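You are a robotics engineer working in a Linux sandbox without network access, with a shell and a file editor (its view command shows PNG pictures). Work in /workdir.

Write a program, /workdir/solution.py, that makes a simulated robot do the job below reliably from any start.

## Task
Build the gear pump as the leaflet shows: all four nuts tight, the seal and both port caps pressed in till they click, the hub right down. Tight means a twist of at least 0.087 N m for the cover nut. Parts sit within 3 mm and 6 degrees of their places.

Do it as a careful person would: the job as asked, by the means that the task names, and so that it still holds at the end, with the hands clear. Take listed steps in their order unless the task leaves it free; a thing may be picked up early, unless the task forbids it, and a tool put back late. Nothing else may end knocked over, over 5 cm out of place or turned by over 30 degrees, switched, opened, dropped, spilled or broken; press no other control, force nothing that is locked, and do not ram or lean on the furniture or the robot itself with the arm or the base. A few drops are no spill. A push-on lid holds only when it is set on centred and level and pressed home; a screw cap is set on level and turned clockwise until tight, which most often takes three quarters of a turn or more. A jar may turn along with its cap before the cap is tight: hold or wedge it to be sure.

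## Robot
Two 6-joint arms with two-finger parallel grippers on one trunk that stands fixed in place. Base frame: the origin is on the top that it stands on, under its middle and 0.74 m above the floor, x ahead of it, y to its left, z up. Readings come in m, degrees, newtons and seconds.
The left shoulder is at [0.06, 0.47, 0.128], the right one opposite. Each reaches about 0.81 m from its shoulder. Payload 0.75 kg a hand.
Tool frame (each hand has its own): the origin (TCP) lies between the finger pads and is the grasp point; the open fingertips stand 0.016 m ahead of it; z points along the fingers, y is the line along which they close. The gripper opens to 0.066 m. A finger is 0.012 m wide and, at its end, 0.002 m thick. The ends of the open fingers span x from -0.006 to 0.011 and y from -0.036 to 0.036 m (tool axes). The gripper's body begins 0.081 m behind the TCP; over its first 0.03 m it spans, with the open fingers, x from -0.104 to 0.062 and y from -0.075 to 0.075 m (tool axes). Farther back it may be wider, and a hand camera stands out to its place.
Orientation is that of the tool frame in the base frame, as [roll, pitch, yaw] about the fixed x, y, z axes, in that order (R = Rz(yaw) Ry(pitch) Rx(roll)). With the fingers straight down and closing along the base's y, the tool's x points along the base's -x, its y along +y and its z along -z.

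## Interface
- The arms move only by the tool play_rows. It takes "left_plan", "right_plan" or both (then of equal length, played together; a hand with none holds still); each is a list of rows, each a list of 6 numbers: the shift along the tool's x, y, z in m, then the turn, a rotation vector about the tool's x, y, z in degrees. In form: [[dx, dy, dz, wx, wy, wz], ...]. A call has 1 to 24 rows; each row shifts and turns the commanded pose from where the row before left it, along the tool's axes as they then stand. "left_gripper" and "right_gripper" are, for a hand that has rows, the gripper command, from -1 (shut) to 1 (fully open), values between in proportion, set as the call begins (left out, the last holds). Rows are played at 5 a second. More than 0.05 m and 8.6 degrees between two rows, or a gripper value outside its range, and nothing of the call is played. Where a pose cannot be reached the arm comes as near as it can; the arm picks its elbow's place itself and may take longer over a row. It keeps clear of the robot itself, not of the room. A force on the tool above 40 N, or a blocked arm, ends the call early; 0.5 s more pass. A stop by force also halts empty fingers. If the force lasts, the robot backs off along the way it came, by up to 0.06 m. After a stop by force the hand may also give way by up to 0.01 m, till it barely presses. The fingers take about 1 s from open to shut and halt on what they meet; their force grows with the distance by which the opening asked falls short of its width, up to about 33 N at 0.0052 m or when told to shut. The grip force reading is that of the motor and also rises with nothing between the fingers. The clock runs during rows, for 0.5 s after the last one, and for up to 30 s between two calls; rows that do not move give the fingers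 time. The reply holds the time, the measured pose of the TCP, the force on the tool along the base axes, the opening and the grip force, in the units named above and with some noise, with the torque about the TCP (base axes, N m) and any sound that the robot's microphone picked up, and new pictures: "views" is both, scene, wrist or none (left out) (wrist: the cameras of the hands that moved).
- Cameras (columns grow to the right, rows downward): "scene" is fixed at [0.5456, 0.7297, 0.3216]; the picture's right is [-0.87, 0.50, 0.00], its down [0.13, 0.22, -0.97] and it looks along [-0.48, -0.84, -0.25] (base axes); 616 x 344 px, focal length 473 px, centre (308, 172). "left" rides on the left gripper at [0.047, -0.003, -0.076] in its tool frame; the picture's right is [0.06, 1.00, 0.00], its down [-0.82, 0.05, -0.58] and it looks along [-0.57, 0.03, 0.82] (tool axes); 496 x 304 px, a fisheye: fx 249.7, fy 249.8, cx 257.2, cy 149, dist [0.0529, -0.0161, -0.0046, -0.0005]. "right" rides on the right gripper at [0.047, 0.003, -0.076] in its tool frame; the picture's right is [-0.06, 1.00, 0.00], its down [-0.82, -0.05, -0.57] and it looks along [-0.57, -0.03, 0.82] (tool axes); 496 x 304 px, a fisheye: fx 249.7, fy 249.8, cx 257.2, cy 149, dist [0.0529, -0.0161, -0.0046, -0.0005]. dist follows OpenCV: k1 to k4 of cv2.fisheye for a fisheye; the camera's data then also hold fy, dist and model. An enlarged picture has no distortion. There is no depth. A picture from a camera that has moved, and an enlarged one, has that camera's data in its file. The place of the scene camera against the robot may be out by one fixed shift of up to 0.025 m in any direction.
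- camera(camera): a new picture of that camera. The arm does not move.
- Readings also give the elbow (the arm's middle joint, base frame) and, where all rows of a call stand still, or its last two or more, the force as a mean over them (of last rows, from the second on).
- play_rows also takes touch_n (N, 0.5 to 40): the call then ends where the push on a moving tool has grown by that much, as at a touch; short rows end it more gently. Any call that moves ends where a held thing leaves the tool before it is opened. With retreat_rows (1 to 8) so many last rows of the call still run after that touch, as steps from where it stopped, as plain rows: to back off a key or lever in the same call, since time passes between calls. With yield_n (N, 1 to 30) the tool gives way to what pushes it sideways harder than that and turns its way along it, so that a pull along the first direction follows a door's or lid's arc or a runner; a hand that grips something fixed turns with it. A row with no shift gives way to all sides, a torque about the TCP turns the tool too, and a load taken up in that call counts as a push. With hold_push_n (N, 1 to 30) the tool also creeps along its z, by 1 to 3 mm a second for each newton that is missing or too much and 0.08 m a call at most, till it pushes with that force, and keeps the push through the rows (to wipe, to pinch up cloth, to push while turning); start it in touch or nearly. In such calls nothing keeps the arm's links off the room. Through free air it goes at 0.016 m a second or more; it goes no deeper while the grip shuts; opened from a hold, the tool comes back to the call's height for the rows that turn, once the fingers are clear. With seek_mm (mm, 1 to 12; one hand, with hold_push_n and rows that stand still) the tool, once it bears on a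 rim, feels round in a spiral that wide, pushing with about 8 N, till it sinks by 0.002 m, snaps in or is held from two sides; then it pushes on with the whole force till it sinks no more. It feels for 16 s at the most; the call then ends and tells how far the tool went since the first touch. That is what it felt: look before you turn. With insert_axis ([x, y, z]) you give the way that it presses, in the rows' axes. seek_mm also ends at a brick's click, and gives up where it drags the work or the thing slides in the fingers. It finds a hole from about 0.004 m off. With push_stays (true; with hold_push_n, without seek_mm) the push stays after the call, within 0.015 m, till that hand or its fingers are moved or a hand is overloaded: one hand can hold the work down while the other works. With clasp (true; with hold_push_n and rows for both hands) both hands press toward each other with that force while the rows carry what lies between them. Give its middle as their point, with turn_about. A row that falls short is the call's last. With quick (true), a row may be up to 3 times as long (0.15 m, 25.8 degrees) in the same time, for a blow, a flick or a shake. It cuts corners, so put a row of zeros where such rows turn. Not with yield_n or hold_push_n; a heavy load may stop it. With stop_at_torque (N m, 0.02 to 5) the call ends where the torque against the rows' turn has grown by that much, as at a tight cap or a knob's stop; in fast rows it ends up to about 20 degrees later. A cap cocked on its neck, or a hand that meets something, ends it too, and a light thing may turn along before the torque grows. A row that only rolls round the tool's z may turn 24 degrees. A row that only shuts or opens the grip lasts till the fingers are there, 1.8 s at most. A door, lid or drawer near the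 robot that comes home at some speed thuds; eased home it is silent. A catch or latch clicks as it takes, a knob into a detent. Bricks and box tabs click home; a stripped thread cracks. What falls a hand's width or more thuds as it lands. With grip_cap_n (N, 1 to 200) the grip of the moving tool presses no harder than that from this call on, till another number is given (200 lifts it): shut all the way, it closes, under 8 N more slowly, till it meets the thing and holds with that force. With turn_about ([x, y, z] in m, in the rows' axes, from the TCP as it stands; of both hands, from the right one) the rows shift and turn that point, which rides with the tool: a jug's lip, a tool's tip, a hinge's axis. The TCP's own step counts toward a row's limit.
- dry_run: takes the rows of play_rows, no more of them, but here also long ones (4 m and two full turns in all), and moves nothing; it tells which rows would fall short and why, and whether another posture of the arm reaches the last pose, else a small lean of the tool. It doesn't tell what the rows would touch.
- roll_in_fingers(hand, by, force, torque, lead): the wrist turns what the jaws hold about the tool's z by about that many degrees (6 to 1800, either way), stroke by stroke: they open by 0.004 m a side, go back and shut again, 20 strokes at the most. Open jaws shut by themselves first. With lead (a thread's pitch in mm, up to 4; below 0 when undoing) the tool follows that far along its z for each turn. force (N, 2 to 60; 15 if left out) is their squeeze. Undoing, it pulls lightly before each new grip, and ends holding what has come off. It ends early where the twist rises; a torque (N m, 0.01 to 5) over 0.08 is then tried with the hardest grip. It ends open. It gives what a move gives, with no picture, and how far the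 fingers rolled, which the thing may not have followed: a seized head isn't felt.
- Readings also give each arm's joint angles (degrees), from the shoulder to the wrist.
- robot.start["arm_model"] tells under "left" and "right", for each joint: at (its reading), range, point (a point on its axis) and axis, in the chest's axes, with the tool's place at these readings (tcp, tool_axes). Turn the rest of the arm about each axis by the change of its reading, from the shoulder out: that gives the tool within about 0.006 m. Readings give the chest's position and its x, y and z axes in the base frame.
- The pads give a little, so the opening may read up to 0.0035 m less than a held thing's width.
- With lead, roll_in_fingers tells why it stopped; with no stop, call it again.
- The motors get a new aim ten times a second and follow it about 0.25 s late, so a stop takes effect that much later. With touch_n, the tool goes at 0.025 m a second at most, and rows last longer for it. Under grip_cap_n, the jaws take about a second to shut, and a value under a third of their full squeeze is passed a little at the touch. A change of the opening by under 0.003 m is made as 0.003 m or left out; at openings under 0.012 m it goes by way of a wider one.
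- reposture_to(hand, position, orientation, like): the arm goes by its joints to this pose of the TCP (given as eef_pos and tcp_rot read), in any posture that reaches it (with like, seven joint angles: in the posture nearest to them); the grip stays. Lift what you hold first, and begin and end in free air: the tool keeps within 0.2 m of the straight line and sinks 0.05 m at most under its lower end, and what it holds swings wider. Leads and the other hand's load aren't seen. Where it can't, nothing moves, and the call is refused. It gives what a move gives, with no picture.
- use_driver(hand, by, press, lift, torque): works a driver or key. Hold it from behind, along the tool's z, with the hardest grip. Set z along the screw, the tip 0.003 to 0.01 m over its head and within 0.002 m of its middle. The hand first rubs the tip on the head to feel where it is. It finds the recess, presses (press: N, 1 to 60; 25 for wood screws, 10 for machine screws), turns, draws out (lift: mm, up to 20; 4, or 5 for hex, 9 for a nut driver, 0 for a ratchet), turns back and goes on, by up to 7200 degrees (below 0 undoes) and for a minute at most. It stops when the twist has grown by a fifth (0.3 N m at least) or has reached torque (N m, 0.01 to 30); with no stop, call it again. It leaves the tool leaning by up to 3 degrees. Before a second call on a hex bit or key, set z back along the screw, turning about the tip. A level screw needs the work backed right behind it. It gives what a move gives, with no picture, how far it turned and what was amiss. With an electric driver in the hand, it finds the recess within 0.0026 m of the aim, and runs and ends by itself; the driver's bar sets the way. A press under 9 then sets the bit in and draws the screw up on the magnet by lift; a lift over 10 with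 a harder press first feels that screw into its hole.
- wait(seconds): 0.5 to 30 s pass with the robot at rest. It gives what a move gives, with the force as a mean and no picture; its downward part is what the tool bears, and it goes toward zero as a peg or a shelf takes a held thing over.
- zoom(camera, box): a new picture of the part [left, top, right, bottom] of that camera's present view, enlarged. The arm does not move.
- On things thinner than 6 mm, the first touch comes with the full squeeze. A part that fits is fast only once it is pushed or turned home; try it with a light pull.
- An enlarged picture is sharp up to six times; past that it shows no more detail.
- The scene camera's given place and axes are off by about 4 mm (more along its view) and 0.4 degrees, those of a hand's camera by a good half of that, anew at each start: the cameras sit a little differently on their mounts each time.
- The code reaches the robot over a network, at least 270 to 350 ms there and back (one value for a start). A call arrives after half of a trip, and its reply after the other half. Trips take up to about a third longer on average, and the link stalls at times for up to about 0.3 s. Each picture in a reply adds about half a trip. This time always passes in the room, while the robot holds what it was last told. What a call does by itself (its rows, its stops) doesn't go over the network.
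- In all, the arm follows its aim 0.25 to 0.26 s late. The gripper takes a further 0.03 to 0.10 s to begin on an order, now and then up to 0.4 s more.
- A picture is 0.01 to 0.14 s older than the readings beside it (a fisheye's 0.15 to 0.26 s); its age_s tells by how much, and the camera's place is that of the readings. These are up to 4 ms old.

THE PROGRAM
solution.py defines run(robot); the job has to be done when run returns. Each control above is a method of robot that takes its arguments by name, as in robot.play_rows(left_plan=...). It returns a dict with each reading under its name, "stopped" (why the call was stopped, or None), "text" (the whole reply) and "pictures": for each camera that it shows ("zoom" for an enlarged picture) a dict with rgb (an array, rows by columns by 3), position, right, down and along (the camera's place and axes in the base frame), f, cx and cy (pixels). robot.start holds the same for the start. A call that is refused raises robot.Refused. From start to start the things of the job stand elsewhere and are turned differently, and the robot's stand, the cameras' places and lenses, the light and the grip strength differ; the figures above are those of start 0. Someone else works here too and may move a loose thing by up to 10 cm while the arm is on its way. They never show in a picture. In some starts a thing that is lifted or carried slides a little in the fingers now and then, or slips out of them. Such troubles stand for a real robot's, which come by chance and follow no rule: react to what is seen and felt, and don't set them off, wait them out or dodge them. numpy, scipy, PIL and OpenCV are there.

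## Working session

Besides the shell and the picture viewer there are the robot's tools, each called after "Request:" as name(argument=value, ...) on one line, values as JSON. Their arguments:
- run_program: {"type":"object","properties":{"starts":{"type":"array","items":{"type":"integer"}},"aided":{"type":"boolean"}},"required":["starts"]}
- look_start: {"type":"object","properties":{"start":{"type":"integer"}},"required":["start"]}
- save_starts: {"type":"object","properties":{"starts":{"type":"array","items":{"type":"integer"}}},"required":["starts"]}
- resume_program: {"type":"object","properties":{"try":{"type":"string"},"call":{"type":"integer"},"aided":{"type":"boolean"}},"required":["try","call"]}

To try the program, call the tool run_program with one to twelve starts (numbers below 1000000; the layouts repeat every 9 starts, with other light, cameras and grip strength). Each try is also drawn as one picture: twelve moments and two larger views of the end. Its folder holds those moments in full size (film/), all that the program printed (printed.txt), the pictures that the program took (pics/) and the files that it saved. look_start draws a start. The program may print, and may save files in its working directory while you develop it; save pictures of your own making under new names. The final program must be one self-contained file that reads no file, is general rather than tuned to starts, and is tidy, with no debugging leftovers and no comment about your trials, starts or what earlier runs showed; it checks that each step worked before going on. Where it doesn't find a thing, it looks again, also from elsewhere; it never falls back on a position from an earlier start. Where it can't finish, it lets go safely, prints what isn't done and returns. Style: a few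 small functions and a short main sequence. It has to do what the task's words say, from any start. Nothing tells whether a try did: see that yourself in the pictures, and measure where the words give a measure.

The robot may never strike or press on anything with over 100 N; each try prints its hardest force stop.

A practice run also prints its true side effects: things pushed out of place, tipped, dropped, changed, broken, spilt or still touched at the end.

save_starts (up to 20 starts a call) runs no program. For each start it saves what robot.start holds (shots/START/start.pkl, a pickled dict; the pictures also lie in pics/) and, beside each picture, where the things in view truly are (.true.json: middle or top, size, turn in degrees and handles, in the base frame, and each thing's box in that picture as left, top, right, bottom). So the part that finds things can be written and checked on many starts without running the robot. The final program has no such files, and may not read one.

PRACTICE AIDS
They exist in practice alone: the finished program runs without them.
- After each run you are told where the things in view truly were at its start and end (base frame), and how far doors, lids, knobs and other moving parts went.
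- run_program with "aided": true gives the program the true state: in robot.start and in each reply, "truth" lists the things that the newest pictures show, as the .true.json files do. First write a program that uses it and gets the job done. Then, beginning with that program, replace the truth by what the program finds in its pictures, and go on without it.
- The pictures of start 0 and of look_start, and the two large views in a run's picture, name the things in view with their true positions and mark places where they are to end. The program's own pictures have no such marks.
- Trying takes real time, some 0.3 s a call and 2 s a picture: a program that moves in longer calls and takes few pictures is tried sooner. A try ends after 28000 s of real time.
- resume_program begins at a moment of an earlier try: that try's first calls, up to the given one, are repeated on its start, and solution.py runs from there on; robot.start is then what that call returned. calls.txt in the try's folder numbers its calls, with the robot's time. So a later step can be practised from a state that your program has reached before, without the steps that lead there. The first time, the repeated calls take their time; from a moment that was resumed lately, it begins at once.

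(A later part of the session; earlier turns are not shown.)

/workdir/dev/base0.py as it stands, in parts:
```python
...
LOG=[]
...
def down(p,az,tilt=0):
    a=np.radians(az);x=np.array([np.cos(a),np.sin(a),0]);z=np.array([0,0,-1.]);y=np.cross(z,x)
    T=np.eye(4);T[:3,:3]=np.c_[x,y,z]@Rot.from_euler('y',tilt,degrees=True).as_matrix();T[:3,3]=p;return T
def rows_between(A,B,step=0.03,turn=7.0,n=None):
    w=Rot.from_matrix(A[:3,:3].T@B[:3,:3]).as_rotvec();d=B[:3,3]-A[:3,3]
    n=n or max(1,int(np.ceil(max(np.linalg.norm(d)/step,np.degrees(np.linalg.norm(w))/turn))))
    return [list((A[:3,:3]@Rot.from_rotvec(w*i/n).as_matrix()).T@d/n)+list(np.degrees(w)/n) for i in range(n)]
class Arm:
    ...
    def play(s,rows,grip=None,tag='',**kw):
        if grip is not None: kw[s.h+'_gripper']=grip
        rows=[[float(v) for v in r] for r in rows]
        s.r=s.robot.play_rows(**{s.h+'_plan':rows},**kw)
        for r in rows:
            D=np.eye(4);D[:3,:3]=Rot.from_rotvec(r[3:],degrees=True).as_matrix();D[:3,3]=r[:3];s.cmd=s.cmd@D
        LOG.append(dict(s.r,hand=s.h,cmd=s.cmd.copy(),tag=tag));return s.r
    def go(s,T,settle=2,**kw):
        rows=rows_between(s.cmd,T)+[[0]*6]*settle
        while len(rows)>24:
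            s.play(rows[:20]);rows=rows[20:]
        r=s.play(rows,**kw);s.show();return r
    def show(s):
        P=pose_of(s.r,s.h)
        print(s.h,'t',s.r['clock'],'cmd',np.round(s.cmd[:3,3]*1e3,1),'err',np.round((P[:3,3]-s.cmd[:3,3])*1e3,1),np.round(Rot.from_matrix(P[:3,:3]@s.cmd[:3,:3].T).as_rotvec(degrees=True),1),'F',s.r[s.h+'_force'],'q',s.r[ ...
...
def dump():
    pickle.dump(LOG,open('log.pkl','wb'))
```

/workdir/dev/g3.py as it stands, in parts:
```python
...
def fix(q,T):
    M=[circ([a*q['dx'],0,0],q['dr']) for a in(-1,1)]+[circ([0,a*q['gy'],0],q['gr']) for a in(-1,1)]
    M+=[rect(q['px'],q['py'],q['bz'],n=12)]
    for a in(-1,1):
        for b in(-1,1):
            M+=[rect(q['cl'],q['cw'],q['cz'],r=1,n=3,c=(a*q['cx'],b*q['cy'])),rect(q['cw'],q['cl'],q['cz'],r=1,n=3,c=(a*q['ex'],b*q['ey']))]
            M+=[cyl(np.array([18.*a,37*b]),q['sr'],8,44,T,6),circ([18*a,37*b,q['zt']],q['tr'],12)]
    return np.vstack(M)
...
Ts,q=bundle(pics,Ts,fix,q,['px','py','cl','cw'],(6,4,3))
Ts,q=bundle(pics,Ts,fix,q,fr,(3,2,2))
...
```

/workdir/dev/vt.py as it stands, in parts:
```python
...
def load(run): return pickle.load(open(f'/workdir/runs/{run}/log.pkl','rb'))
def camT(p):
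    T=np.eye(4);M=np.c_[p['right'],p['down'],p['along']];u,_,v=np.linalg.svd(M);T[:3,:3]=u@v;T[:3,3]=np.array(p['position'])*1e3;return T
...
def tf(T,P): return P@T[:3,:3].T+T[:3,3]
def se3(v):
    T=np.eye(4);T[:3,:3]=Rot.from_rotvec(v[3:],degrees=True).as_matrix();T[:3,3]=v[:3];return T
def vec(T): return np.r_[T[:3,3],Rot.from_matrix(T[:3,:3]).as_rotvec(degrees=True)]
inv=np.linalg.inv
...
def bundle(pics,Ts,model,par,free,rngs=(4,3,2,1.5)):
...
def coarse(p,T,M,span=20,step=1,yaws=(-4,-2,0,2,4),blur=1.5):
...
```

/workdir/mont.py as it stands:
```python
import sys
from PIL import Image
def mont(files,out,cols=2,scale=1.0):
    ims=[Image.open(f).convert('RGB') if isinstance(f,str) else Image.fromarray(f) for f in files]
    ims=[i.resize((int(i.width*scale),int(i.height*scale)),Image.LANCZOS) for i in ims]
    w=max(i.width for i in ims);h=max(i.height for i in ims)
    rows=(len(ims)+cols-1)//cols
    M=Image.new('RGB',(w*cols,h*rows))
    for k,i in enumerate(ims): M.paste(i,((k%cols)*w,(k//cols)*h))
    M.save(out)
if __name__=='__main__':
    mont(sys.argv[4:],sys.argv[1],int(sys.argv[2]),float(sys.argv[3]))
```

View /workdir/pics/a.png

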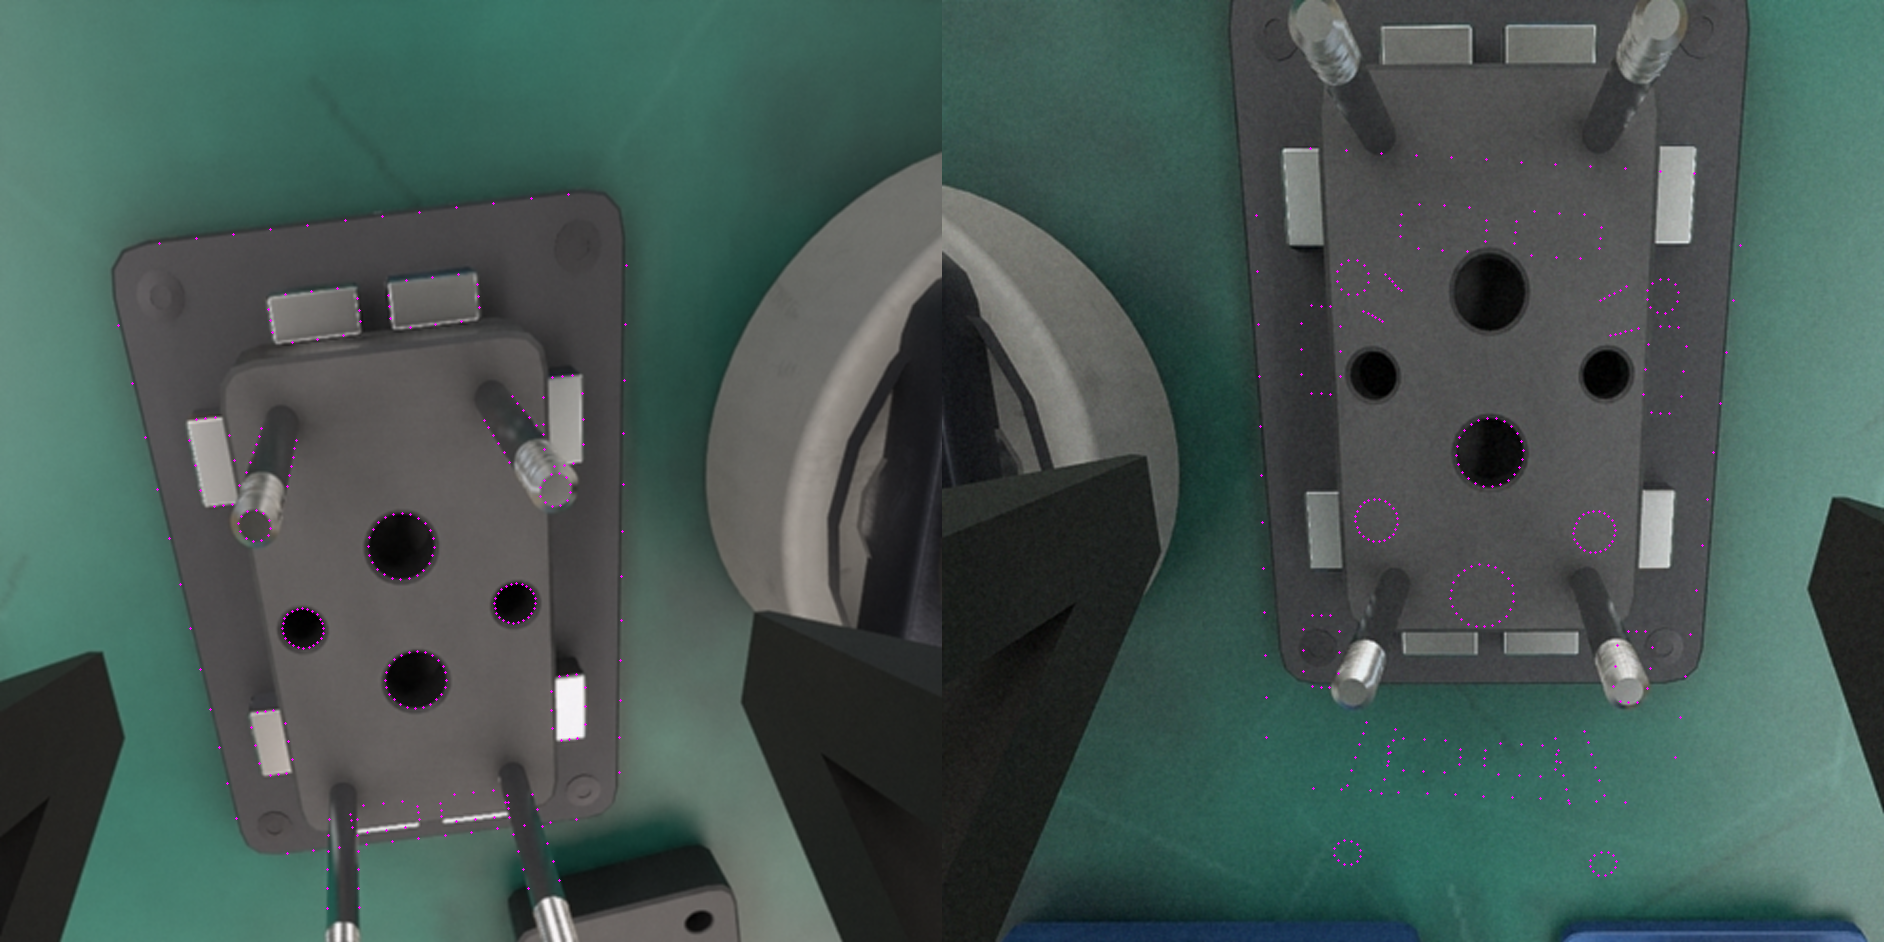

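```bash
cd /workdir/dev; cat > g4.py <<'E'
from vt import *
exec(open('g3.py').read().split("def fix")[1].split("q=dict(q0")[0].join(["def fix",""]))
_,q=pickle.load(open('/tmp/Ts.pkl','rb'))
L=load('006_start0');E=[e for e in L if 'zoom' in e.get('pictures',{})];Z=[e['pictures']['zoom'] for e in E]
A=[]
for p in Z:
    T0=inv(camT(p))@se3([123,23,24,0,0,0]);sc,T=coarse(p,T0,fix(q,T0),span=12,blur=3);(T,),_=bundle([p],[T],fix,q,[],(10,8,6,4,3,2));A.append(T)
I=[0,7,9,11,12,13,15,22,24,26,27,28]
fr=['dx','gy','dr','gr','px','py','bz','cl','cw','cz','cx','cy','ex','ey','sr','zt','tr']
_,q=bundle([Z[i] for i in I],[A[i] for i in I],fix,q,fr,(2,2))
A=[bundle([p],[T],fix,q,[],(2,2))[0][0] for p,T in zip(Z,A)]
pickle.dump((A,q),open('/tmp/Ts2.pkl','wb'))
for e,p,T in zip(E,Z,A):
    h=e['hand'];Tt=np.eye(4);Tt[:3,:3]=Rot.from_euler('xyz',e[h+'_tcp_rot'],degrees=True).as_matrix();Tt[:3,3]=np.array(e[h+'_eef_pos'])*1e3
    X=inv(Tt)@camT(p);true=se3([123,23,26,0,0,0])@inv(T)@inv(X)
    print('>',h,e['tag'],'dp',true[:3,3]-Tt[:3,3],'dR',Rot.from_matrix(true[:3,:3]@Tt[:3,:3].T).as_rotvec(degrees=True),e[h+'_joint angles'])
print('>',vec(X),X)
E
python3 g4.py | grep -v '{}'
```

```text
med res 0.1706844803967671 {'dx': 20.52, 'gy': 13.41, 'dr': 3.97, 'gr': 6.08, 'px': 46.04, 'py': 64.53, 'bz': -20.93, 'cl': 7.7, 'cw': 3.66, 'cz': -11.64, 'cx': 10.42, 'cy': 51.47, 'ex': 32.48, 'ey': 29.43, 'sr': 2.86, 'zt': 63.02, 'tr': 1.87}
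> right first dp [6.08 2.44 6.49] dR [ 0.    4.61 -2.18] [83.4, 24.6, 0.0, 74.9, -1.1, 81.9, -6.5]
> right back dp [6.47 2.43 6.3 ] dR [-0.02  4.61 -2.15] [83.4, 25.2, 0.0, 74.0, -1.1, 82.0, -6.7]
> right back dp [6.45 2.62 6.43] dR [-0.02  4.61 -2.21] [83.6, 25.2, 0.0, 74.8, -1.1, 81.8, -6.1]
> right back dp [6.25 2.71 6.61] dR [-0.03  4.6  -2.23] [83.6, 26.1, 0.0, 74.0, -1.1, 82.0, -6.1]
> right back dp [6.5  2.46 6.43] dR [-0.01  4.61 -2.18] [83.4, 24.5, 0.0, 75.0, -1.1, 81.8, -6.4]
> right back dp [6.74 2.43 6.35] dR [-0.03  4.63 -2.1 ] [83.5, 24.6, 0.0, 73.9, -1.1, 82.1, -6.4]
> right back dp [6.17 2.52 6.49] dR [-0.01  4.59 -2.19] [83.5, 25.1, 0.0, 74.8, -1.1, 82.0, -6.4]
> right yaw dp [6.95 2.98 6.37] dR [-0.14  4.47 -2.19] [83.5, 25.1, 0.0, 74.8, -1.1, 81.6, -31.3]
> right back dp [6.47 2.61 6.57] dR [-0.01  4.61 -2.18] [83.4, 25.0, 0.0, 74.7, -1.1, 81.5, -6.7]
> right yaw dp [5.45 2.39 6.69] dR [ 0.14  4.65 -2.21] [83.4, 25.0, 0.0, 74.7, -1.1, 81.7, 18.3]
> right back dp [6.2  2.48 6.46] dR [-0.01  4.61 -2.17] [83.4, 25.0, 0.0, 74.6, -1.1, 81.9, -6.2]
> right tilt dp [6.74 2.77 7.12] dR [-0.06  4.5  -1.87] [83.8, 36.6, 0.0, 56.2, -2.5, 103.4, -6.3]
> right tilt dp [7.79 2.19 5.78] dR [ 0.03  4.64 -2.48] [83.0, 16.0, 0.0, 90.3, 0.5, 60.8, -7.3]
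> right far dp [5.94 2.14 5.9 ] dR [ 0.12  4.63 -2.02] [83.0, 14.3, 0.0, 82.5, -1.0, 85.6, -7.3]
> right far dp [5.56 3.5  5.84] dR [ 0.49  4.53 -2.51] [75.5, 13.6, 0.0, 91.8, -1.0, 75.9, -14.1]
> left first dp [ 2.91  0.01 -1.95] dR [-1.78  0.65 -3.68] [83.3, 24.3, 0.0, 74.8, -0.9, 81.9, -6.6]
> left back dp [ 3.14 -0.01 -1.65] dR [-1.83  0.61 -3.66] [83.3, 24.8, 0.0, 73.8, -1.0, 82.2, -6.7]
> left back dp [ 3.09  0.1  -1.59] dR [-1.85  0.64 -3.69] [83.4, 24.8, 0.0, 74.2, -1.0, 82.0, -6.2]
> left back dp [ 2.75 -0.17 -1.49] dR [-1.83  0.65 -3.69] [83.4, 24.3, 0.0, 74.7, -1.0, 81.9, -6.4]
> left back dp [ 2.84  0.07 -1.63] dR [-1.79  0.65 -3.68] [83.4, 25.9, 0.0, 73.6, -1.0, 82.0, -6.4]
> left back dp [ 2.83  0.07 -1.68] dR [-1.83  0.6  -3.66] [83.4, 25.2, 0.0, 73.5, -1.0, 82.2, -6.4]
> left back dp [ 3.13  0.14 -1.96] dR [-1.83  0.67 -3.65] [83.4, 25.2, 0.0, 74.5, -1.0, 82.0, -6.4]
> left yaw dp [ 4.1   0.29 -1.66] dR [-1.93  0.62 -3.66] [83.4, 25.1, 0.0, 74.4, -0.9, 82.0, 18.0]
> left back dp [ 2.92 -0.11 -1.79] dR [-1.87  0.7  -3.67] [83.4, 25.1, 0.0, 74.3, -0.9, 82.3, -6.1]
> left yaw dp [ 1.83  0.46 -1.72] dR [-1.72  0.71 -3.67] [83.4, 25.1, 0.0, 74.3, -0.7, 82.3, -31.2]
> left back dp [ 3.12  0.05 -1.96] dR [-1.87  0.67 -3.66] [83.4, 25.1, 0.0, 74.2, -0.7, 82.1, -6.8]
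> left tilt dp [ 3.02  0.36 -3.84] dR [-1.85  1.63 -3.55] [83.7, 36.7, 0.0, 55.3, -2.4, 103.9, -6.4]
> left tilt dp [3.26 0.37 0.43] dR [-1.85 -0.44 -3.47] [82.8, 15.7, 0.0, 90.0, 1.2, 60.7, -7.9]
> left far dp [ 3.09  0.36 -2.32] dR [-1.85  0.71 -3.68] [82.9, 14.3, 0.0, 81.9, -0.7, 85.9, -7.5]
> left far dp [ 3.71  0.21 -2.39] dR [-1.89  0.42 -3.64] [75.5, 13.7, 0.0, 91.1, -0.7, 76.3, -14.0]
> [ 46.81  -2.64 -75.56 -28.03 -26.47  83.68] [[  0.06  -0.82  -0.57  46.81]
 [  1.     0.05   0.03  -2.64]
 [  0.    -0.57   0.82 -75.56]
 [  0.     0.     0.     1.  ]]
```

```bash
cd /workdir/dev; cat >> vt.py <<'E'
J6=[0,1,3,4,5,6]
class Kin:
    def __init__(s,start,h):
        m=start['arm_model'][h];s.q0=np.array(m['at'])[J6];s.pt=(np.array(m['point'])[J6]+start['chest position'])*1e3;s.ax=np.array(m['axis'])[J6];s.ax/=np.linalg.norm(s.ax,axis=1)[:,None]
        s.T0=np.eye(4);u,_,v=np.linalg.svd(np.array(m['tool_axes']).T);s.T0[:3,:3]=u@v;s.T0[:3,3]=(np.array(m['tcp'])+start['chest position'])*1e3
    def fk(s,q,jac=False):
        T=np.eye(4);A=[];P=[]
        for a,p,d in zip(s.ax,s.pt,q-s.q0):
            A.append(T[:3,:3]@a);P.append(tf(T,p));D=se3(np.r_[0,0,0,a*d]);D[:3,3]=p-D[:3,:3]@p;T=T@D
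        T=T@s.T0
        if jac: return T,np.vstack([np.radians(np.cross(A,T[:3,3]-np.array(P))).T,np.array(A).T])
        return T
    def ik(s,T,q):
        q=np.array(q,float)
        for _ in range(8):
            F,J=s.fk(q,True);q+=np.linalg.solve(J,np.r_[T[:3,3]-F[:3,3],Rot.from_matrix(T[:3,:3]@F[:3,:3].T).as_rotvec(degrees=True)])
        return q
def tool(e,h):
    T=np.eye(4);T[:3,:3]=Rot.from_euler('xyz',e[h+'_tcp_rot'],degrees=True).as_matrix();T[:3,3]=np.array(e[h+'_eef_pos'])*1e3;return T
E
cat > k1.py <<'E'
from vt import *
import sys
L=load('006_start0')
for h in('right','left'):
    K=Kin(L[0],h);D=[];prev=None
    for e in L[1:]:
        if e['hand']!=h or 'zoom' in e.get('pictures',{}): continue
        qr=np.array(e[h+'_joint angles'])[J6];q=K.ik(tool(e,h),qr);C=e['cmd'].copy();C[:3,3]*=1e3;qc=K.ik(C,qr)
        T,J=K.fk(q,True);Jm=J.copy();Jm[:3]*=180/np.pi/1e3
        tau=Jm.T@np.r_[e[h+'_force'],e[h+'_wrist_torque']]
        if prev is not None:
            D.append(np.r_[q-qr,qc-q,q-prev,tau,q])
        prev=q
    D=np.array(D);print(h,'ik-read',D[:,:6].mean(0),D[:,:6].std(0))
    near=abs(D[:,25]-25)<3
    for j in range(6):
        up=near&(D[:,12+j]>.25);dn=near&(D[:,12+j]<-.25)
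        A=np.c_[D[near,6+j],np.ones(near.sum())];c=np.linalg.lstsq(A,D[near,18+j],rcond=None)[0]
        print(j,'up',np.sort(D[up,6+j]),'\n  dn',np.sort(D[dn,6+j]),'\n  k Nm/deg',c,'res',np.std(A@c-D[near,18+j]).round(2))
E
python3 k1.py
```

```text
right ik-read [ 0.01 -0.01  0.01 -0.02 -0.01  0.01] [0.03 0.05 0.06 0.04 0.05 0.04]
0 up [-0.08 -0.05 -0.05 -0.04  0.05  0.12] 
  dn [-0.45 -0.43 -0.43 -0.31 -0.3 ] 
  k Nm/deg [-0.71 -0.07] res 0.23
1 up [-0.6  -0.53 -0.5  -0.49 -0.42 -0.38 -0.37 -0.36 -0.34 -0.3 ] 
  dn [-2.04 -1.73 -1.71] 
  k Nm/deg [0.14 0.36] res 0.65
2 up [-0.27 -0.18 -0.1  -0.03  0.05  0.2   0.22  0.24  0.31] 
  dn [-1.04 -1.02 -1.   -0.96 -0.92 -0.91 -0.9  -0.86 -0.8  -0.74 -0.66 -0.62 -0.53] 
  k Nm/deg [-3.43 -1.59] res 0.92
3 up [] 
  dn [] 
  k Nm/deg [ 0.18 -0.2 ] res 0.12
4 up [-0.14 -0.12 -0.03 -0.    0.06  0.07  0.1   0.11  0.12  0.13  0.15  0.18  0.19  0.21  0.22  0.29] 
  dn [-0.4  -0.29 -0.19 -0.19 -0.1   0.02  0.03  0.03  0.04  0.09  0.11  0.13  0.14  0.24  0.35] 
  k Nm/deg [ 1.49 -0.11] res 1.07
5 up [-0.2  -0.11 -0.03 -0.03 -0.    0.01  0.01  0.01] 
  dn [-0.75 -0.67 -0.61 -0.6  -0.58 -0.45 -0.36] 
  k Nm/deg [-0.23 -0.07] res 0.02
left ik-read [ 0.02  0.    0.02 -0.   -0.    0.01] [0.03 0.04 0.07 0.04 0.06 0.05]
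0 up [0.02 0.06 0.1  0.13] 
  dn [-0.22 -0.09] 
  k Nm/deg [-0.16  0.05] res 0.28
1 up [-0.32 -0.26 -0.25 -0.2 ] 
  dn [-1.87 -1.68] 
  k Nm/deg [0.03 0.37] res 0.82
2 up [0.6  0.68 0.8  0.81] 
  dn [-0.8  -0.63 -0.43 -0.41 -0.39 -0.23] 
  k Nm/deg [-2.87  0.65] res 0.63
3 up [0.63] 
  dn [0.93] 
  k Nm/deg [ 0.06 -0.04] res 0.1
4 up [-0.23 -0.21 -0.17 -0.1  -0.03] 
  dn [-0.47 -0.45 -0.23 -0.11] 
  k Nm/deg [2.21 0.94] res 0.88
5 up [-0.08 -0.02 -0.    0.03  0.06  0.34] 
  dn [-0.64 -0.6  -0.57 -0.53] 
  k Nm/deg [-0.2  -0.04] res 0.03
```

```bash
cd /workdir/dev; python3 - <<'E'
import json
for s in (3,):
    t=json.load(open(f'../shots/{s}/pics/000_scene.true.json'))
    for x in t['things']:
        if x['tilt']: print(s,x)
for s in range(9):
    t=json.load(open(f'../shots/{s}/pics/000_scene.true.json'))
    print(s,[(x['name'],x['tilt']) for x in t['things'] if x['tilt']])
E
cat > t4.py <<'E'
J6=[0,1,3,4,5,6]
def se3(v):
    T=np.eye(4);T[:3,:3]=Rot.from_rotvec(v[3:],degrees=True).as_matrix();T[:3,3]=v[:3];return T
class Kin:
    def __init__(s,start,h):
        m=start['arm_model'][h];s.q0=np.array(m['at'])[J6];s.pt=(np.array(m['point'])[J6]+start['chest position']);s.ax=np.array(m['axis'])[J6];s.ax/=np.linalg.norm(s.ax,axis=1)[:,None]
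        s.T0=np.eye(4);u,_,v=np.linalg.svd(np.array(m['tool_axes']).T);s.T0[:3,:3]=u@v;s.T0[:3,3]=(np.array(m['tcp'])+start['chest position'])
    def fk(s,q,jac=False):
        T=np.eye(4);A=[];P=[]
        for a,p,d in zip(s.ax,s.pt,q-s.q0):
            A.append(T[:3,:3]@a);P.append(T[:3,:3]@p+T[:3,3]);D=se3(np.r_[0,0,0,a*d]);D[:3,3]=p-D[:3,:3]@p;T=T@D
        T=T@s.T0
        if jac: return T,np.vstack([np.radians(np.cross(A,T[:3,3]-np.array(P))).T,np.array(A).T])
        return T
    def ik(s,T,q):
        q=np.array(q,float)
        for _ in range(8):
            F,J=s.fk(q,True);q+=np.linalg.solve(J,np.r_[T[:3,3]-F[:3,3],Rot.from_matrix(T[:3,:3]@F[:3,:3].T).as_rotvec(degrees=True)])
        return q
def run(robot):
    LOG.append(robot.start)
    try:
        h='right';A=Arm(robot,h);K=Kin(robot.start,h)
        A.go(down([0.2,-0.25,0.20],-90))
        A.go(down([0.21,-0.03,0.1],-90),grip=-1)
        A.go(down([0.21,-0.03,0.06],-90))
        qc=K.ik(A.cmd,np.array(A.r[h+'_joint angles'])[J6])
        for j,amp in enumerate([.25,.45,.45,.7,.25,.4]):
            for sg in [1]*5+[-1]*7+[1]*2:
                qc[j]+=sg*amp;A.play(rows_between(A.cmd,K.fk(qc))+[[0]*6]*2,tag=f'j{j}')
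        A.go(down([0.21,-0.03,0.04],-90))
        for z in range(36,-50,-4):
            A.go(down([0.21,-0.03,z/1e3],-90),tag='press')
            if A.r['stopped'] or A.r[h+'_force'][2]>28: break
        A.go(down([0.21,-0.03,0.04],-90))
        r=A.play([[0,0,0.004,0,0,0]]*10,touch_n=4);A.show();print(r['text'])
        r=A.play([[0]*6]*5);A.show()
        r=A.play([[0]*6]*15,hold_push_n=20);A.show();print(r['text'])
        r=A.play([[0]*6]*5);A.show()
        r=A.play([[0,0,-0.01,0,0,0]]*6);A.show()
    finally:
        dump()
E
cd ..; cat dev/base0.py dev/t4.py > solution.py
```

```text
3 {'name': 'wear plate', 'centre': [0.157, -0.184, 0.017], 'size': [0.094, 0.056, 0.004], 'yaw': 89.0, 'tilt': 17, 'foot_top_z': [0.005, 0.028], 'box': [228, 175, 265, 193]}
3 {'name': 'cover nut', 'centre': [0.166, 0.232, 0.013], 'size': [0.01, 0.012, 0.009], 'yaw': -20.0, 'tilt': 180, 'foot_top_z': [0.008, 0.017], 'box': [334, 284, 342, 293]}
3 {'name': 'cover nut', 'centre': [0.171, 0.247, 0.013], 'size': [0.01, 0.012, 0.009], 'yaw': -34.0, 'tilt': 90, 'foot_top_z': [0.006, 0.021], 'box': [337, 290, 344, 300]}
0 []
1 [('cover nut', 180)]
2 []
3 [('wear plate', 17), ('cover nut', 180), ('cover nut', 90)]
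4 []
5 []
6 []
7 []
8 []
```

Request:
run_program(starts=[3])

```text
start 3: the program ran to its end; ended at 160 s after 105 calls; force stops 0; side effects: none; picture: runs/007_start3/film.png
truly, at the start (base frame, m): drive gear middle [0.069, -0.275, 0.045], turned 90.0 degrees; idler gear middle [0.069, -0.21, 0.027], turned 90.0 degrees; dowel pin middle [0.02, -0.242, 0.028], turned 90.0 degrees; wear plate middle [0.17, -0.299, 0.018], turned 90.0 degrees; dowel pin middle [0.02, -0.178, 0.028], turned 90.0 degrees; wear plate middle [0.157, -0.184, 0.017], turned 89.0 degrees; thick washer middle [0.123, 0.171, 0.018], turned 90.0 degrees; thick washer middle [0.123, 0.217, 0.018], turned 90.0 degrees; thick washer middle [0.123, 0.263, 0.018], turned 90.0 degrees; thick washer middle [0.123, 0.309, 0.018], turned 90.0 degrees; gear case middle [0.248, -0.118, 0.01], turned 99.0 degrees; front cover middle [-0.039, 0.118, 0.01], turned 65.0 degrees; coupling hub middle [0.081, 0.215, 0.011], turned 98.0 degrees; cover nut middle [0.157, 0.167, 0.013], turned 80.0 degrees; cover nut middle [0.166, 0.232, 0.013], turned -20.0 degrees; cover nut middle [0.171, 0.247, 0.013], turned -34.0 degrees
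truly, at the end (base frame, m): drive gear middle [0.069, -0.275, 0.045], turned 90.0 degrees; idler gear middle [0.069, -0.21, 0.027], turned 90.0 degrees; dowel pin middle [0.02, -0.242, 0.028], turned 90.0 degrees; wear plate middle [0.17, -0.299, 0.018], turned 90.0 degrees; dowel pin middle [0.02, -0.178, 0.028], turned 90.0 degrees; wear plate middle [0.157, -0.184, 0.017], turned 89.0 degrees; thick washer middle [0.123, 0.171, 0.018], turned 90.0 degrees; thick washer middle [0.123, 0.217, 0.018], turned 90.0 degrees; thick washer middle [0.123, 0.263, 0.018], turned 90.0 degrees; thick washer middle [0.123, 0.309, 0.018], turned 90.0 degrees; gear case middle [0.248, -0.118, 0.01], turned 99.0 degrees; front cover middle [-0.039, 0.118, 0.01], turned 65.0 degrees; coupling hub middle [0.081, 0.215, 0.011], turned 98.0 degrees; cover nut middle [0.157, 0.167, 0.013], turned 80.0 degrees; cover nut middle [0.166, 0.232, 0.013], turned -20.0 degrees; cover nut middle [0.171, 0.247, 0.013], turned -34.0 degrees
e on the tool changed by as much as was asked; the commanded pose now lies on the row's line, as far along as the tool got
clock: 149.8
left_eef_pos: [0.2906, 0.302, 0.3283]
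left_tcp_rot: [179.2, -0.7, 179.9]
left_force: [0.1, 0.2, 0.0]
left_wrist_torque: [0.0, -0.02, -0.03]
left_gripper_width: 0.0659
left_grasp_force: 0.2
left_joint angles: [36.2, -10.5, 0.0, 82.2, -0.2, 109.3, 36.0]
left_elbow: [0.0631, 0.4681, 0.4341]
right_eef_pos: [0.2117, -0.0304, 0.0186]
right_tcp_rot: [-179.0, -0.6, -89.6]
right_force: [-0.3, -0.2, -0.3]
right_wrist_torque: [0.03, 0.08, 0.04]
right_gripper_width: 0.0
right_grasp_force: 24.2
right_joint angles: [71.4, 29.8, 0.0, 88.1, -1.3, 62.3, -18.4]
right_elbow: [0.124, -0.28, 0.3589]
right joints allow a turn about the tool's z of: [190.0, -150.0]
chest position: [-0.0001, -0.0001, 0.1278]
chest axes: [[1.0, 0.0, 0.0], [0.0, 1.0, 0.0], [0.0, 0.0, 1.0]]
stopped in row 8 (right hand): the force on the tool changed by as much as was asked; the commanded pose now lies on the row's line, as far along as the tool got
right t 151.7 cmd [210. -30.   0.] err [ 1.7 -0.4 18.6] [-0.6 -1.   0.4] F [-0.3, 0.2, 0.7] q [71.5, 29.8, 0.0, 88.1, -1.3, 62.3, -18.4] w 0.0 
right t 155.5 cmd [210. -30.   0.] err [ 0.3  2.5 15.7] [ 0.4 -1.3  0.7] F [-3.0, -6.6, 20.8] q [71.7, 29.9, 0.0, 88.6, -1.3, 60.8, -18.4] w 0.0 
clock: 155.5
left_eef_pos: [0.2906, 0.302, 0.3283]
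left_tcp_rot: [179.2, -0.7, 179.9]
left_force: [0.4, -0.1, 0.4]
left_mean force: [-0.06, 0.09, 0.11]
left_wrist_torque: [0.02, 0.03, -0.03]
left_gripper_width: 0.0659
left_grasp_force: 0.1
left_joint angles: [36.2, -10.5, 0.0, 82.2, -0.2, 109.3, 36.0]
left_elbow: [0.0631, 0.4681, 0.4341]
right_eef_pos: [0.2103, -0.0275, 0.0157]
right_tcp_rot: [-178.7, 0.4, -89.3]
right_force: [-3.0, -6.6, 20.8]
right_mean force: [-2.62, -5.37, 18.43]
right_wrist_torque: [-0.32, 0.21, 0.01]
right_gripper_width: 0.0
right_grasp_force: 23.8
right_joint angles: [71.7, 29.9, 0.0, 88.6, -1.3, 60.8, -18.4]
right_elbow: [0.1228, -0.2791, 0.3579]
right joints allow a turn about the tool's z of: [190.0, -150.0]
chest position: [-0.0001, -0.0001, 0.1278]
chest axes: [[1.0, 0.0, 0.0001], [0.0, 1.0, 0.0], [-0.0001, 0.0, 1.0]]
right t 157.3 cmd [210. -30.   0.] err [ 0.3  2.5 15.7] [ 0.4 -1.3  0.7] F [-1.9, -6.6, 20.1] q [71.7, 29.9, 0.0, 88.6, -1.3, 60.8, -18.4] w 0.0 
right t 159.4 cmd [210. -30.  60.] err [ -1.   -3.3 -11.2] [-1.8 -0.7  0.6] F [-0.3, -0.8, -3.7] q [71.7, 27.4, 0.0, 85.8, -1.4, 68.3, -18.4] w 0.0
```

```bash
cd /workdir; grep -v '^left\|^chest' runs/007_start3/printed.txt | cut -c1-220 | sed 's/ q \[.*\] w/ w/' | head -70 | grep -v "_elbow\|joints allow\|joint angles\|tcp_rot\|eef_pos\|gripper_width"
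```

```text
right t 3.7 cmd [ 200. -250.  200.] err [-0.1 -3.6 -4. ] [-1.1 -0.6 -0.8] F [-2.8, -4.1, -2.9] w 0.0659 
right t 6.7 cmd [210. -30. 100.] err [ 3.9 -4.9 -6.4] [-1.3 -0.7 -0.1] F [-1.6, -7.9, -0.7] w 0.0 
right t 8.3 cmd [210. -30.  60.] err [ 4.8 -1.7 -1.6] [-0.5 -0.9  0. ] F [0.0, 0.9, 2.6] w 0.0 
right t 130.2 cmd [210. -30.  40.] err [ 3.6 -1.7 -1.1] [-0.6 -1.   0.2] F [-0.5, 0.7, 2.1] w 0.0 
right t 131.6 cmd [210. -30.  36.] err [ 3.7 -1.4 -1.6] [-0.6 -1.   0.2] F [0.1, 1.4, 2.6] w 0.0 
right t 133.0 cmd [210. -30.  32.] err [ 3.8 -0.7 -1.3] [-0.6 -1.   0.2] F [1.1, 1.2, 2.8] w 0.0 
right t 134.5 cmd [210. -30.  28.] err [ 3.6 -1.  -1.6] [-0.5 -1.   0.2] F [0.0, 1.1, 1.9] w 0.0 
right t 135.9 cmd [210. -30.  24.] err [ 3.8 -0.9 -0.4] [-0.5 -1.   0.2] F [0.0, 1.1, 1.8] w 0.0 
right t 137.3 cmd [210. -30.  20.] err [ 3.6 -0.6  1.7] [-0.5 -1.   0.2] F [0.6, 1.7, 8.0] w 0.0 
right t 138.7 cmd [210. -30.  16.] err [ 3.5 -0.5  5.5] [-0.4 -1.   0.2] F [-2.1, -3.6, 11.7] w 0.0 
right t 140.2 cmd [210. -30.  12.] err [2.4 0.4 7.9] [-0.2 -1.   0.3] F [-2.8, -4.2, 14.9] w 0.0 
right t 141.6 cmd [210. -30.   8.] err [ 1.7  0.8 11. ] [-0.1 -1.   0.4] F [-3.4, -6.1, 18.5] w 0.0 
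right t 143.0 cmd [210. -30.   4.] err [ 0.3  1.8 11.8] [ 0.1 -1.   0.5] F [-3.1, -3.0, 20.9] w 0.0 
right t 144.5 cmd [210. -30.  -0.] err [ 0.3  1.8 15.8] [ 0.2 -1.   0.5] F [-4.8, -4.7, 25.9] w 0.0 
right t 145.9 cmd [210. -30.  -4.] err [ 0.3  1.8 19.8] [ 0.2 -1.   0.5] F [-5.8, -7.8, 31.5] w 0.0 
right t 147.5 cmd [210. -30.  40.] err [ -0.8  -7.5 -17.5] [-2.6 -0.3  0.4] F [-0.4, 0.0, -3.7] w 0.0 
right t 149.8 cmd [210. -30.   0.] err [ 1.7 -0.4 18.6] [-0.6 -1.   0.4] F [-0.3, -0.2, -0.3] w 0.0 stopped in row 8 (right hand): the force on the tool changed by as much as 
clock: 149.8
right_force: [-0.3, -0.2, -0.3]
right_wrist_torque: [0.03, 0.08, 0.04]
right_grasp_force: 24.2
stopped in row 8 (right hand): the force on the tool changed by as much as was asked; the commanded pose now lies on the row's line, as far along as the tool got
right t 151.7 cmd [210. -30.   0.] err [ 1.7 -0.4 18.6] [-0.6 -1.   0.4] F [-0.3, 0.2, 0.7] w 0.0 
right t 155.5 cmd [210. -30.   0.] err [ 0.3  2.5 15.7] [ 0.4 -1.3  0.7] F [-3.0, -6.6, 20.8] w 0.0 
clock: 155.5
right_force: [-3.0, -6.6, 20.8]
right_mean force: [-2.62, -5.37, 18.43]
right_wrist_torque: [-0.32, 0.21, 0.01]
right_grasp_force: 23.8
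right t 157.3 cmd [210. -30.   0.] err [ 0.3  2.5 15.7] [ 0.4 -1.3  0.7] F [-1.9, -6.6, 20.1] w 0.0 
right t 159.4 cmd [210. -30.  60.] err [ -1.   -3.3 -11.2] [-1.8 -0.7  0.6] F [-0.3, -0.8, -3.7] w 0.0 
```

```bash
cd /workdir/dev; cat > k2.py <<'E'
from vt import *
L=load('007_start3');h='right';K=Kin(L[0],h);D=[];tags=[]
for e in L[1:-5]:
    qr=np.array(e[h+'_joint angles'])[J6];q=K.ik(tool(e,h),qr);C=e['cmd'].copy();C[:3,3]*=1e3;qc=K.ik(C,qr)
    T,J=K.fk(q,True);Jm=J.copy();Jm[:3]*=180/np.pi/1e3
    tau=Jm.T@np.r_[e.get(h+'_mean force',e[h+'_force']),e[h+'_wrist_torque']]
    D.append(np.r_[q,qc-q,tau,e.get(h+'_mean force',e[h+'_force']),e[h+'_wrist_torque']]);tags.append(e['tag'])
D=np.array(D);tags=np.array(tags)
for j in range(6):
    m=tags==f'j{j}';print(j,'q',D[m,j]-D[m,j][0],'\n   e',D[m,6+j],'\n   tau',D[m,12+j])
m=tags=='press';print(D[m][:,[0,1,2,4,6,7,8,9,10,11,12,13,14,15,16]])
A=np.c_[D[2:,6:12],np.ones(len(D)-2)];c=np.linalg.lstsq(A,D[2:,12:18],rcond=None)[0];print(c.T,np.std(A@c-D[2:,12:18],0))
E
python3 k2.py
```

```text
0 q [0.   0.26 0.52 0.86 1.   1.03 1.02 0.98 0.85 0.58 0.19 0.07 0.07 0.04] 
   e [ 0.45  0.43  0.43  0.33  0.45  0.17 -0.08 -0.29 -0.4  -0.38 -0.24 -0.37 -0.12  0.16] 
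   tau [-0.27 -0.34 -0.32 -0.2  -0.38 -0.16 -0.02  0.28  0.09  0.07  0.3   0.27  0.08 -0.09]
1 q [ 0.    0.45  0.66  1.12  1.59  1.56  1.52  1.54  1.47  0.95  0.25 -0.25 -0.18 -0.22] 
   e [-0.38 -0.37 -0.13 -0.15 -0.16 -0.58 -1.   -1.46 -1.85 -1.78 -1.53 -1.48 -1.09 -0.6 ] 
   tau [-0.21 -0.47 -0.77 -0.6  -0.66 -0.18  0.71  0.91  1.2   0.88  0.34  0.41  0.66 -0.32]
2 q [ 0.    0.13  0.73  1.26  1.43  1.44  1.17  0.92  0.25  0.13 -0.54 -0.82 -0.83 -0.66] 
   e [-0.02  0.3   0.15  0.07  0.35 -0.12 -0.3  -0.49 -0.27 -0.6  -0.39 -0.55 -0.1   0.19] 
   tau [-1.41 -1.08 -1.38 -1.11 -1.17  0.87  0.71  1.36  2.04  1.1   2.06  1.5  -0.45 -1.04]
3 q [ 0.    1.06  1.81  2.22  3.08  2.8   2.19  1.4   0.82  0.13 -0.96 -1.61 -1.23 -0.38] 
   e [1.59 1.23 1.18 1.47 1.31 0.88 0.8  0.88 0.77 0.75 1.15 1.1  1.42 1.26] 
   tau [-0.05 -0.09  0.04 -0.11 -0.06  0.06  0.05  0.11  0.07  0.15  0.01  0.02 -0.1  -0.07]
4 q [ 0.    0.04  0.93  0.94  0.92  0.91  0.91  0.74  0.04  0.02 -0.12 -0.12 -0.09 -0.2 ] 
   e [ 0.09  0.3  -0.34 -0.1   0.17 -0.07 -0.32 -0.4   0.05 -0.19 -0.29 -0.54 -0.32  0.04] 
   tau [-0.34 -0.51  0.55  0.23 -0.38 -0.3   0.23  0.29 -0.08  0.22  0.29  0.47  0.07 -0.57]
5 q [ 0.    0.    0.91  0.92  1.43  1.62  1.59  0.73  0.69  0.31  0.21 -0.64 -0.7  -0.65] 
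   e [-0.27  0.13 -0.38  0.02 -0.09 -0.68 -1.06 -0.59 -0.96 -0.98 -1.28 -0.82 -0.37 -0.01] 
   tau [-0.05 -0.05 -0.05 -0.04 -0.08 -0.01  0.11  0.07  0.07  0.13  0.1   0.11 -0.01 -0.07]
[[ 71.17  28.39  87.15  64.75  -0.    -0.26   0.1    1.26  -0.09  -0.34  -0.01  -1.08  -0.91  -0.04  -0.17]
 [ 71.19  28.82  87.19  64.28  -0.02  -0.36   0.33   1.27  -0.22  -0.37  -0.15  -1.17  -0.94  -0.04  -0.17]
 [ 71.19  29.07  87.67  63.46  -0.02  -0.27   0.11   1.24   0.    -0.37   0.01  -1.05  -1.04  -0.04  -0.27]
 [ 71.17  29.34  87.8   63.06   0.    -0.19   0.24   1.24  -0.2   -0.36   0.08  -0.96  -0.74   0.05  -0.1 ]
 [ 71.2   29.55  87.85  62.8   -0.03  -0.04   0.43   1.25  -0.54  -0.4    0.63  -3.97  -2.34   0.11   0.  ]
 [ 71.2   29.52  87.94  62.64  -0.03   0.35   0.57   1.21  -0.98  -0.39   0.43  -5.27  -2.14   0.03   0.72]
 [ 71.34  29.63  88.08  62.2   -0.17   0.6    0.64   1.14  -1.12  -0.4    0.76  -6.34  -2.28   0.1    1.04]
 [ 71.42  29.68  88.19  61.95  -0.25   0.93   0.75   1.11  -1.45  -0.37   0.85  -7.88  -2.63   0.13   1.44]
 [ 71.6   29.94  88.42  61.26  -0.43   1.05   0.71   1.04  -1.35  -0.43   0.85  -8.72  -3.56   0.33   1.21]
 [ 71.58  29.89  88.52  61.13  -0.41   1.49   0.81   1.01  -1.79  -0.4    0.89 -11.11  -4.18   0.25   1.79]
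 [ 71.58  29.89  88.52  61.13  -0.41   1.88   0.98   1.01  -2.36  -0.4    0.88 -13.35  -4.82   0.29   2.32]]
[[-0.79  0.03  0.04 -0.1  -0.25  0.17  0.23]
 [ 1.76 -1.97 -2.13  0.39  1.46  0.42 -2.12]
 [ 1.56 -0.16 -3.56  0.51 -0.95  0.08 -1.56]
 [-0.3   0.02 -0.02 -0.21 -0.03 -0.08  0.24]
 [ 0.4   0.75 -1.65  0.2  -1.29 -0.15 -0.2 ]
 [ 0.01 -0.02 -0.01 -0.13  0.   -0.17  0.07]] [0.12 0.62 0.62 0.05 0.25 0.03]
```

```bash
cd /workdir/dev; sed '/^def run/,$d' t4.py > kin0.py; cat > t5.py <<'E'
def run(robot):
    LOG.append(robot.start);rng=np.random.default_rng(0)
    try:
        h='right';A=Arm(robot,h);K=Kin(robot.start,h)
        A.go(down([0.2,-0.25,0.20],-90))
        A.go(down([0.21,-0.03,0.1],-90),grip=-1)
        A.go(down([0.21,0.0,0.08],-90))
        q0=K.ik(A.cmd,np.array(A.r[h+'_joint angles'])[J6])
        qup=K.ik(down([0.21,0.0,0.092],-90),q0)
        def path(qs,tag):
            rows=[];T=A.cmd
            for q in qs:
                N=K.fk(q);rows+=rows_between(T,N,n=1);T=N
            A.play(rows,tag=tag)
        sc=np.array([1,1.2,1,1,1,1.5])
        rnd=lambda:q0+rng.uniform(-1,1,6)*sc
        for i in range(10):
            path([rnd()]*3+[q0+np.array([-.9,-1.8,-1.2,1,1.2,1.5])]*3+[q0]*2,'A')
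        for i in range(10):
            s=q0+np.array([-.9,-1.8,-1.2,1,1.2,1.5])
            path([rnd()]*3+[s]*3+[s+(q0-s)*k/6 for k in range(1,7)]+[q0],'B')
        a=np.array([.8,1.5,.9,1,.9,1.5])
        for i in range(10):
            path([rnd()]*3+[q0+a*k for k in (1,-1,.85,-.85,.7,-.7,.6,-.6,.5,-.5,.4,-.4,.3,-.3,0,0)],'C')
        for i in range(10):
            path([rnd()]*3+[q0+a*k for k in (1,1,-.85,-.85,.7,.7,-.55,-.55,.4,.4,-.25,-.25,0,0)],'D')
        for i in range(10):
            path([rnd()]*3+[qup+np.array([-.9,0,0,1,0,1.5])]*3+[q0]*2,'E')
        A.go(down([0.21,0.0,0.03],-90))
        qc=K.ik(A.cmd,q0)
        for z in range(28,10,-2):
            A.go(down([0.21,0.0,z/1e3],-90),tag='touch',settle=1)
            if A.r[h+'_force'][2]>5: break
        qc=K.ik(A.cmd,q0);_,J=K.fk(qc,True)
        for F in (5,10,15,20,25,20,10,0):
            path([qc+(J[2]*180/np.pi*-F)/np.array([.75,5.3,4.3,.2,1.2,.2])]*3,'press');A.show()
        A.go(down([0.21,0.0,0.08],-90))
    finally:
        dump()
E
cd ..; cat dev/base0.py dev/kin0.py dev/t5.py > solution.py
cat > dev/k3.py <<'E'
from vt import *
import sys
L=load(sys.argv[1]);h='right';K=Kin(L[0],h);D=[];tags=[]
for e in L[1:]:
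    qr=np.array(e[h+'_joint angles'])[J6];q=K.ik(tool(e,h),qr);C=e['cmd'].copy();C[:3,3]*=1e3;qc=K.ik(C,qr)
    D.append(np.r_[qc-q,tool(e,h)[:3,3]-C[:3,3],tool(e,h)[:3,3],e[h+'_force']]);tags.append(e['tag'])
D=np.array(D);tags=np.array(tags)
for t in 'ABCDE':
    m=tags==t;print(t,'mean',D[m,:9].mean(0),'sd',D[m,:9].std(0))
print(D[(tags=='touch')|(tags=='press')][:,9:])
E
```

```text
(no output)
```

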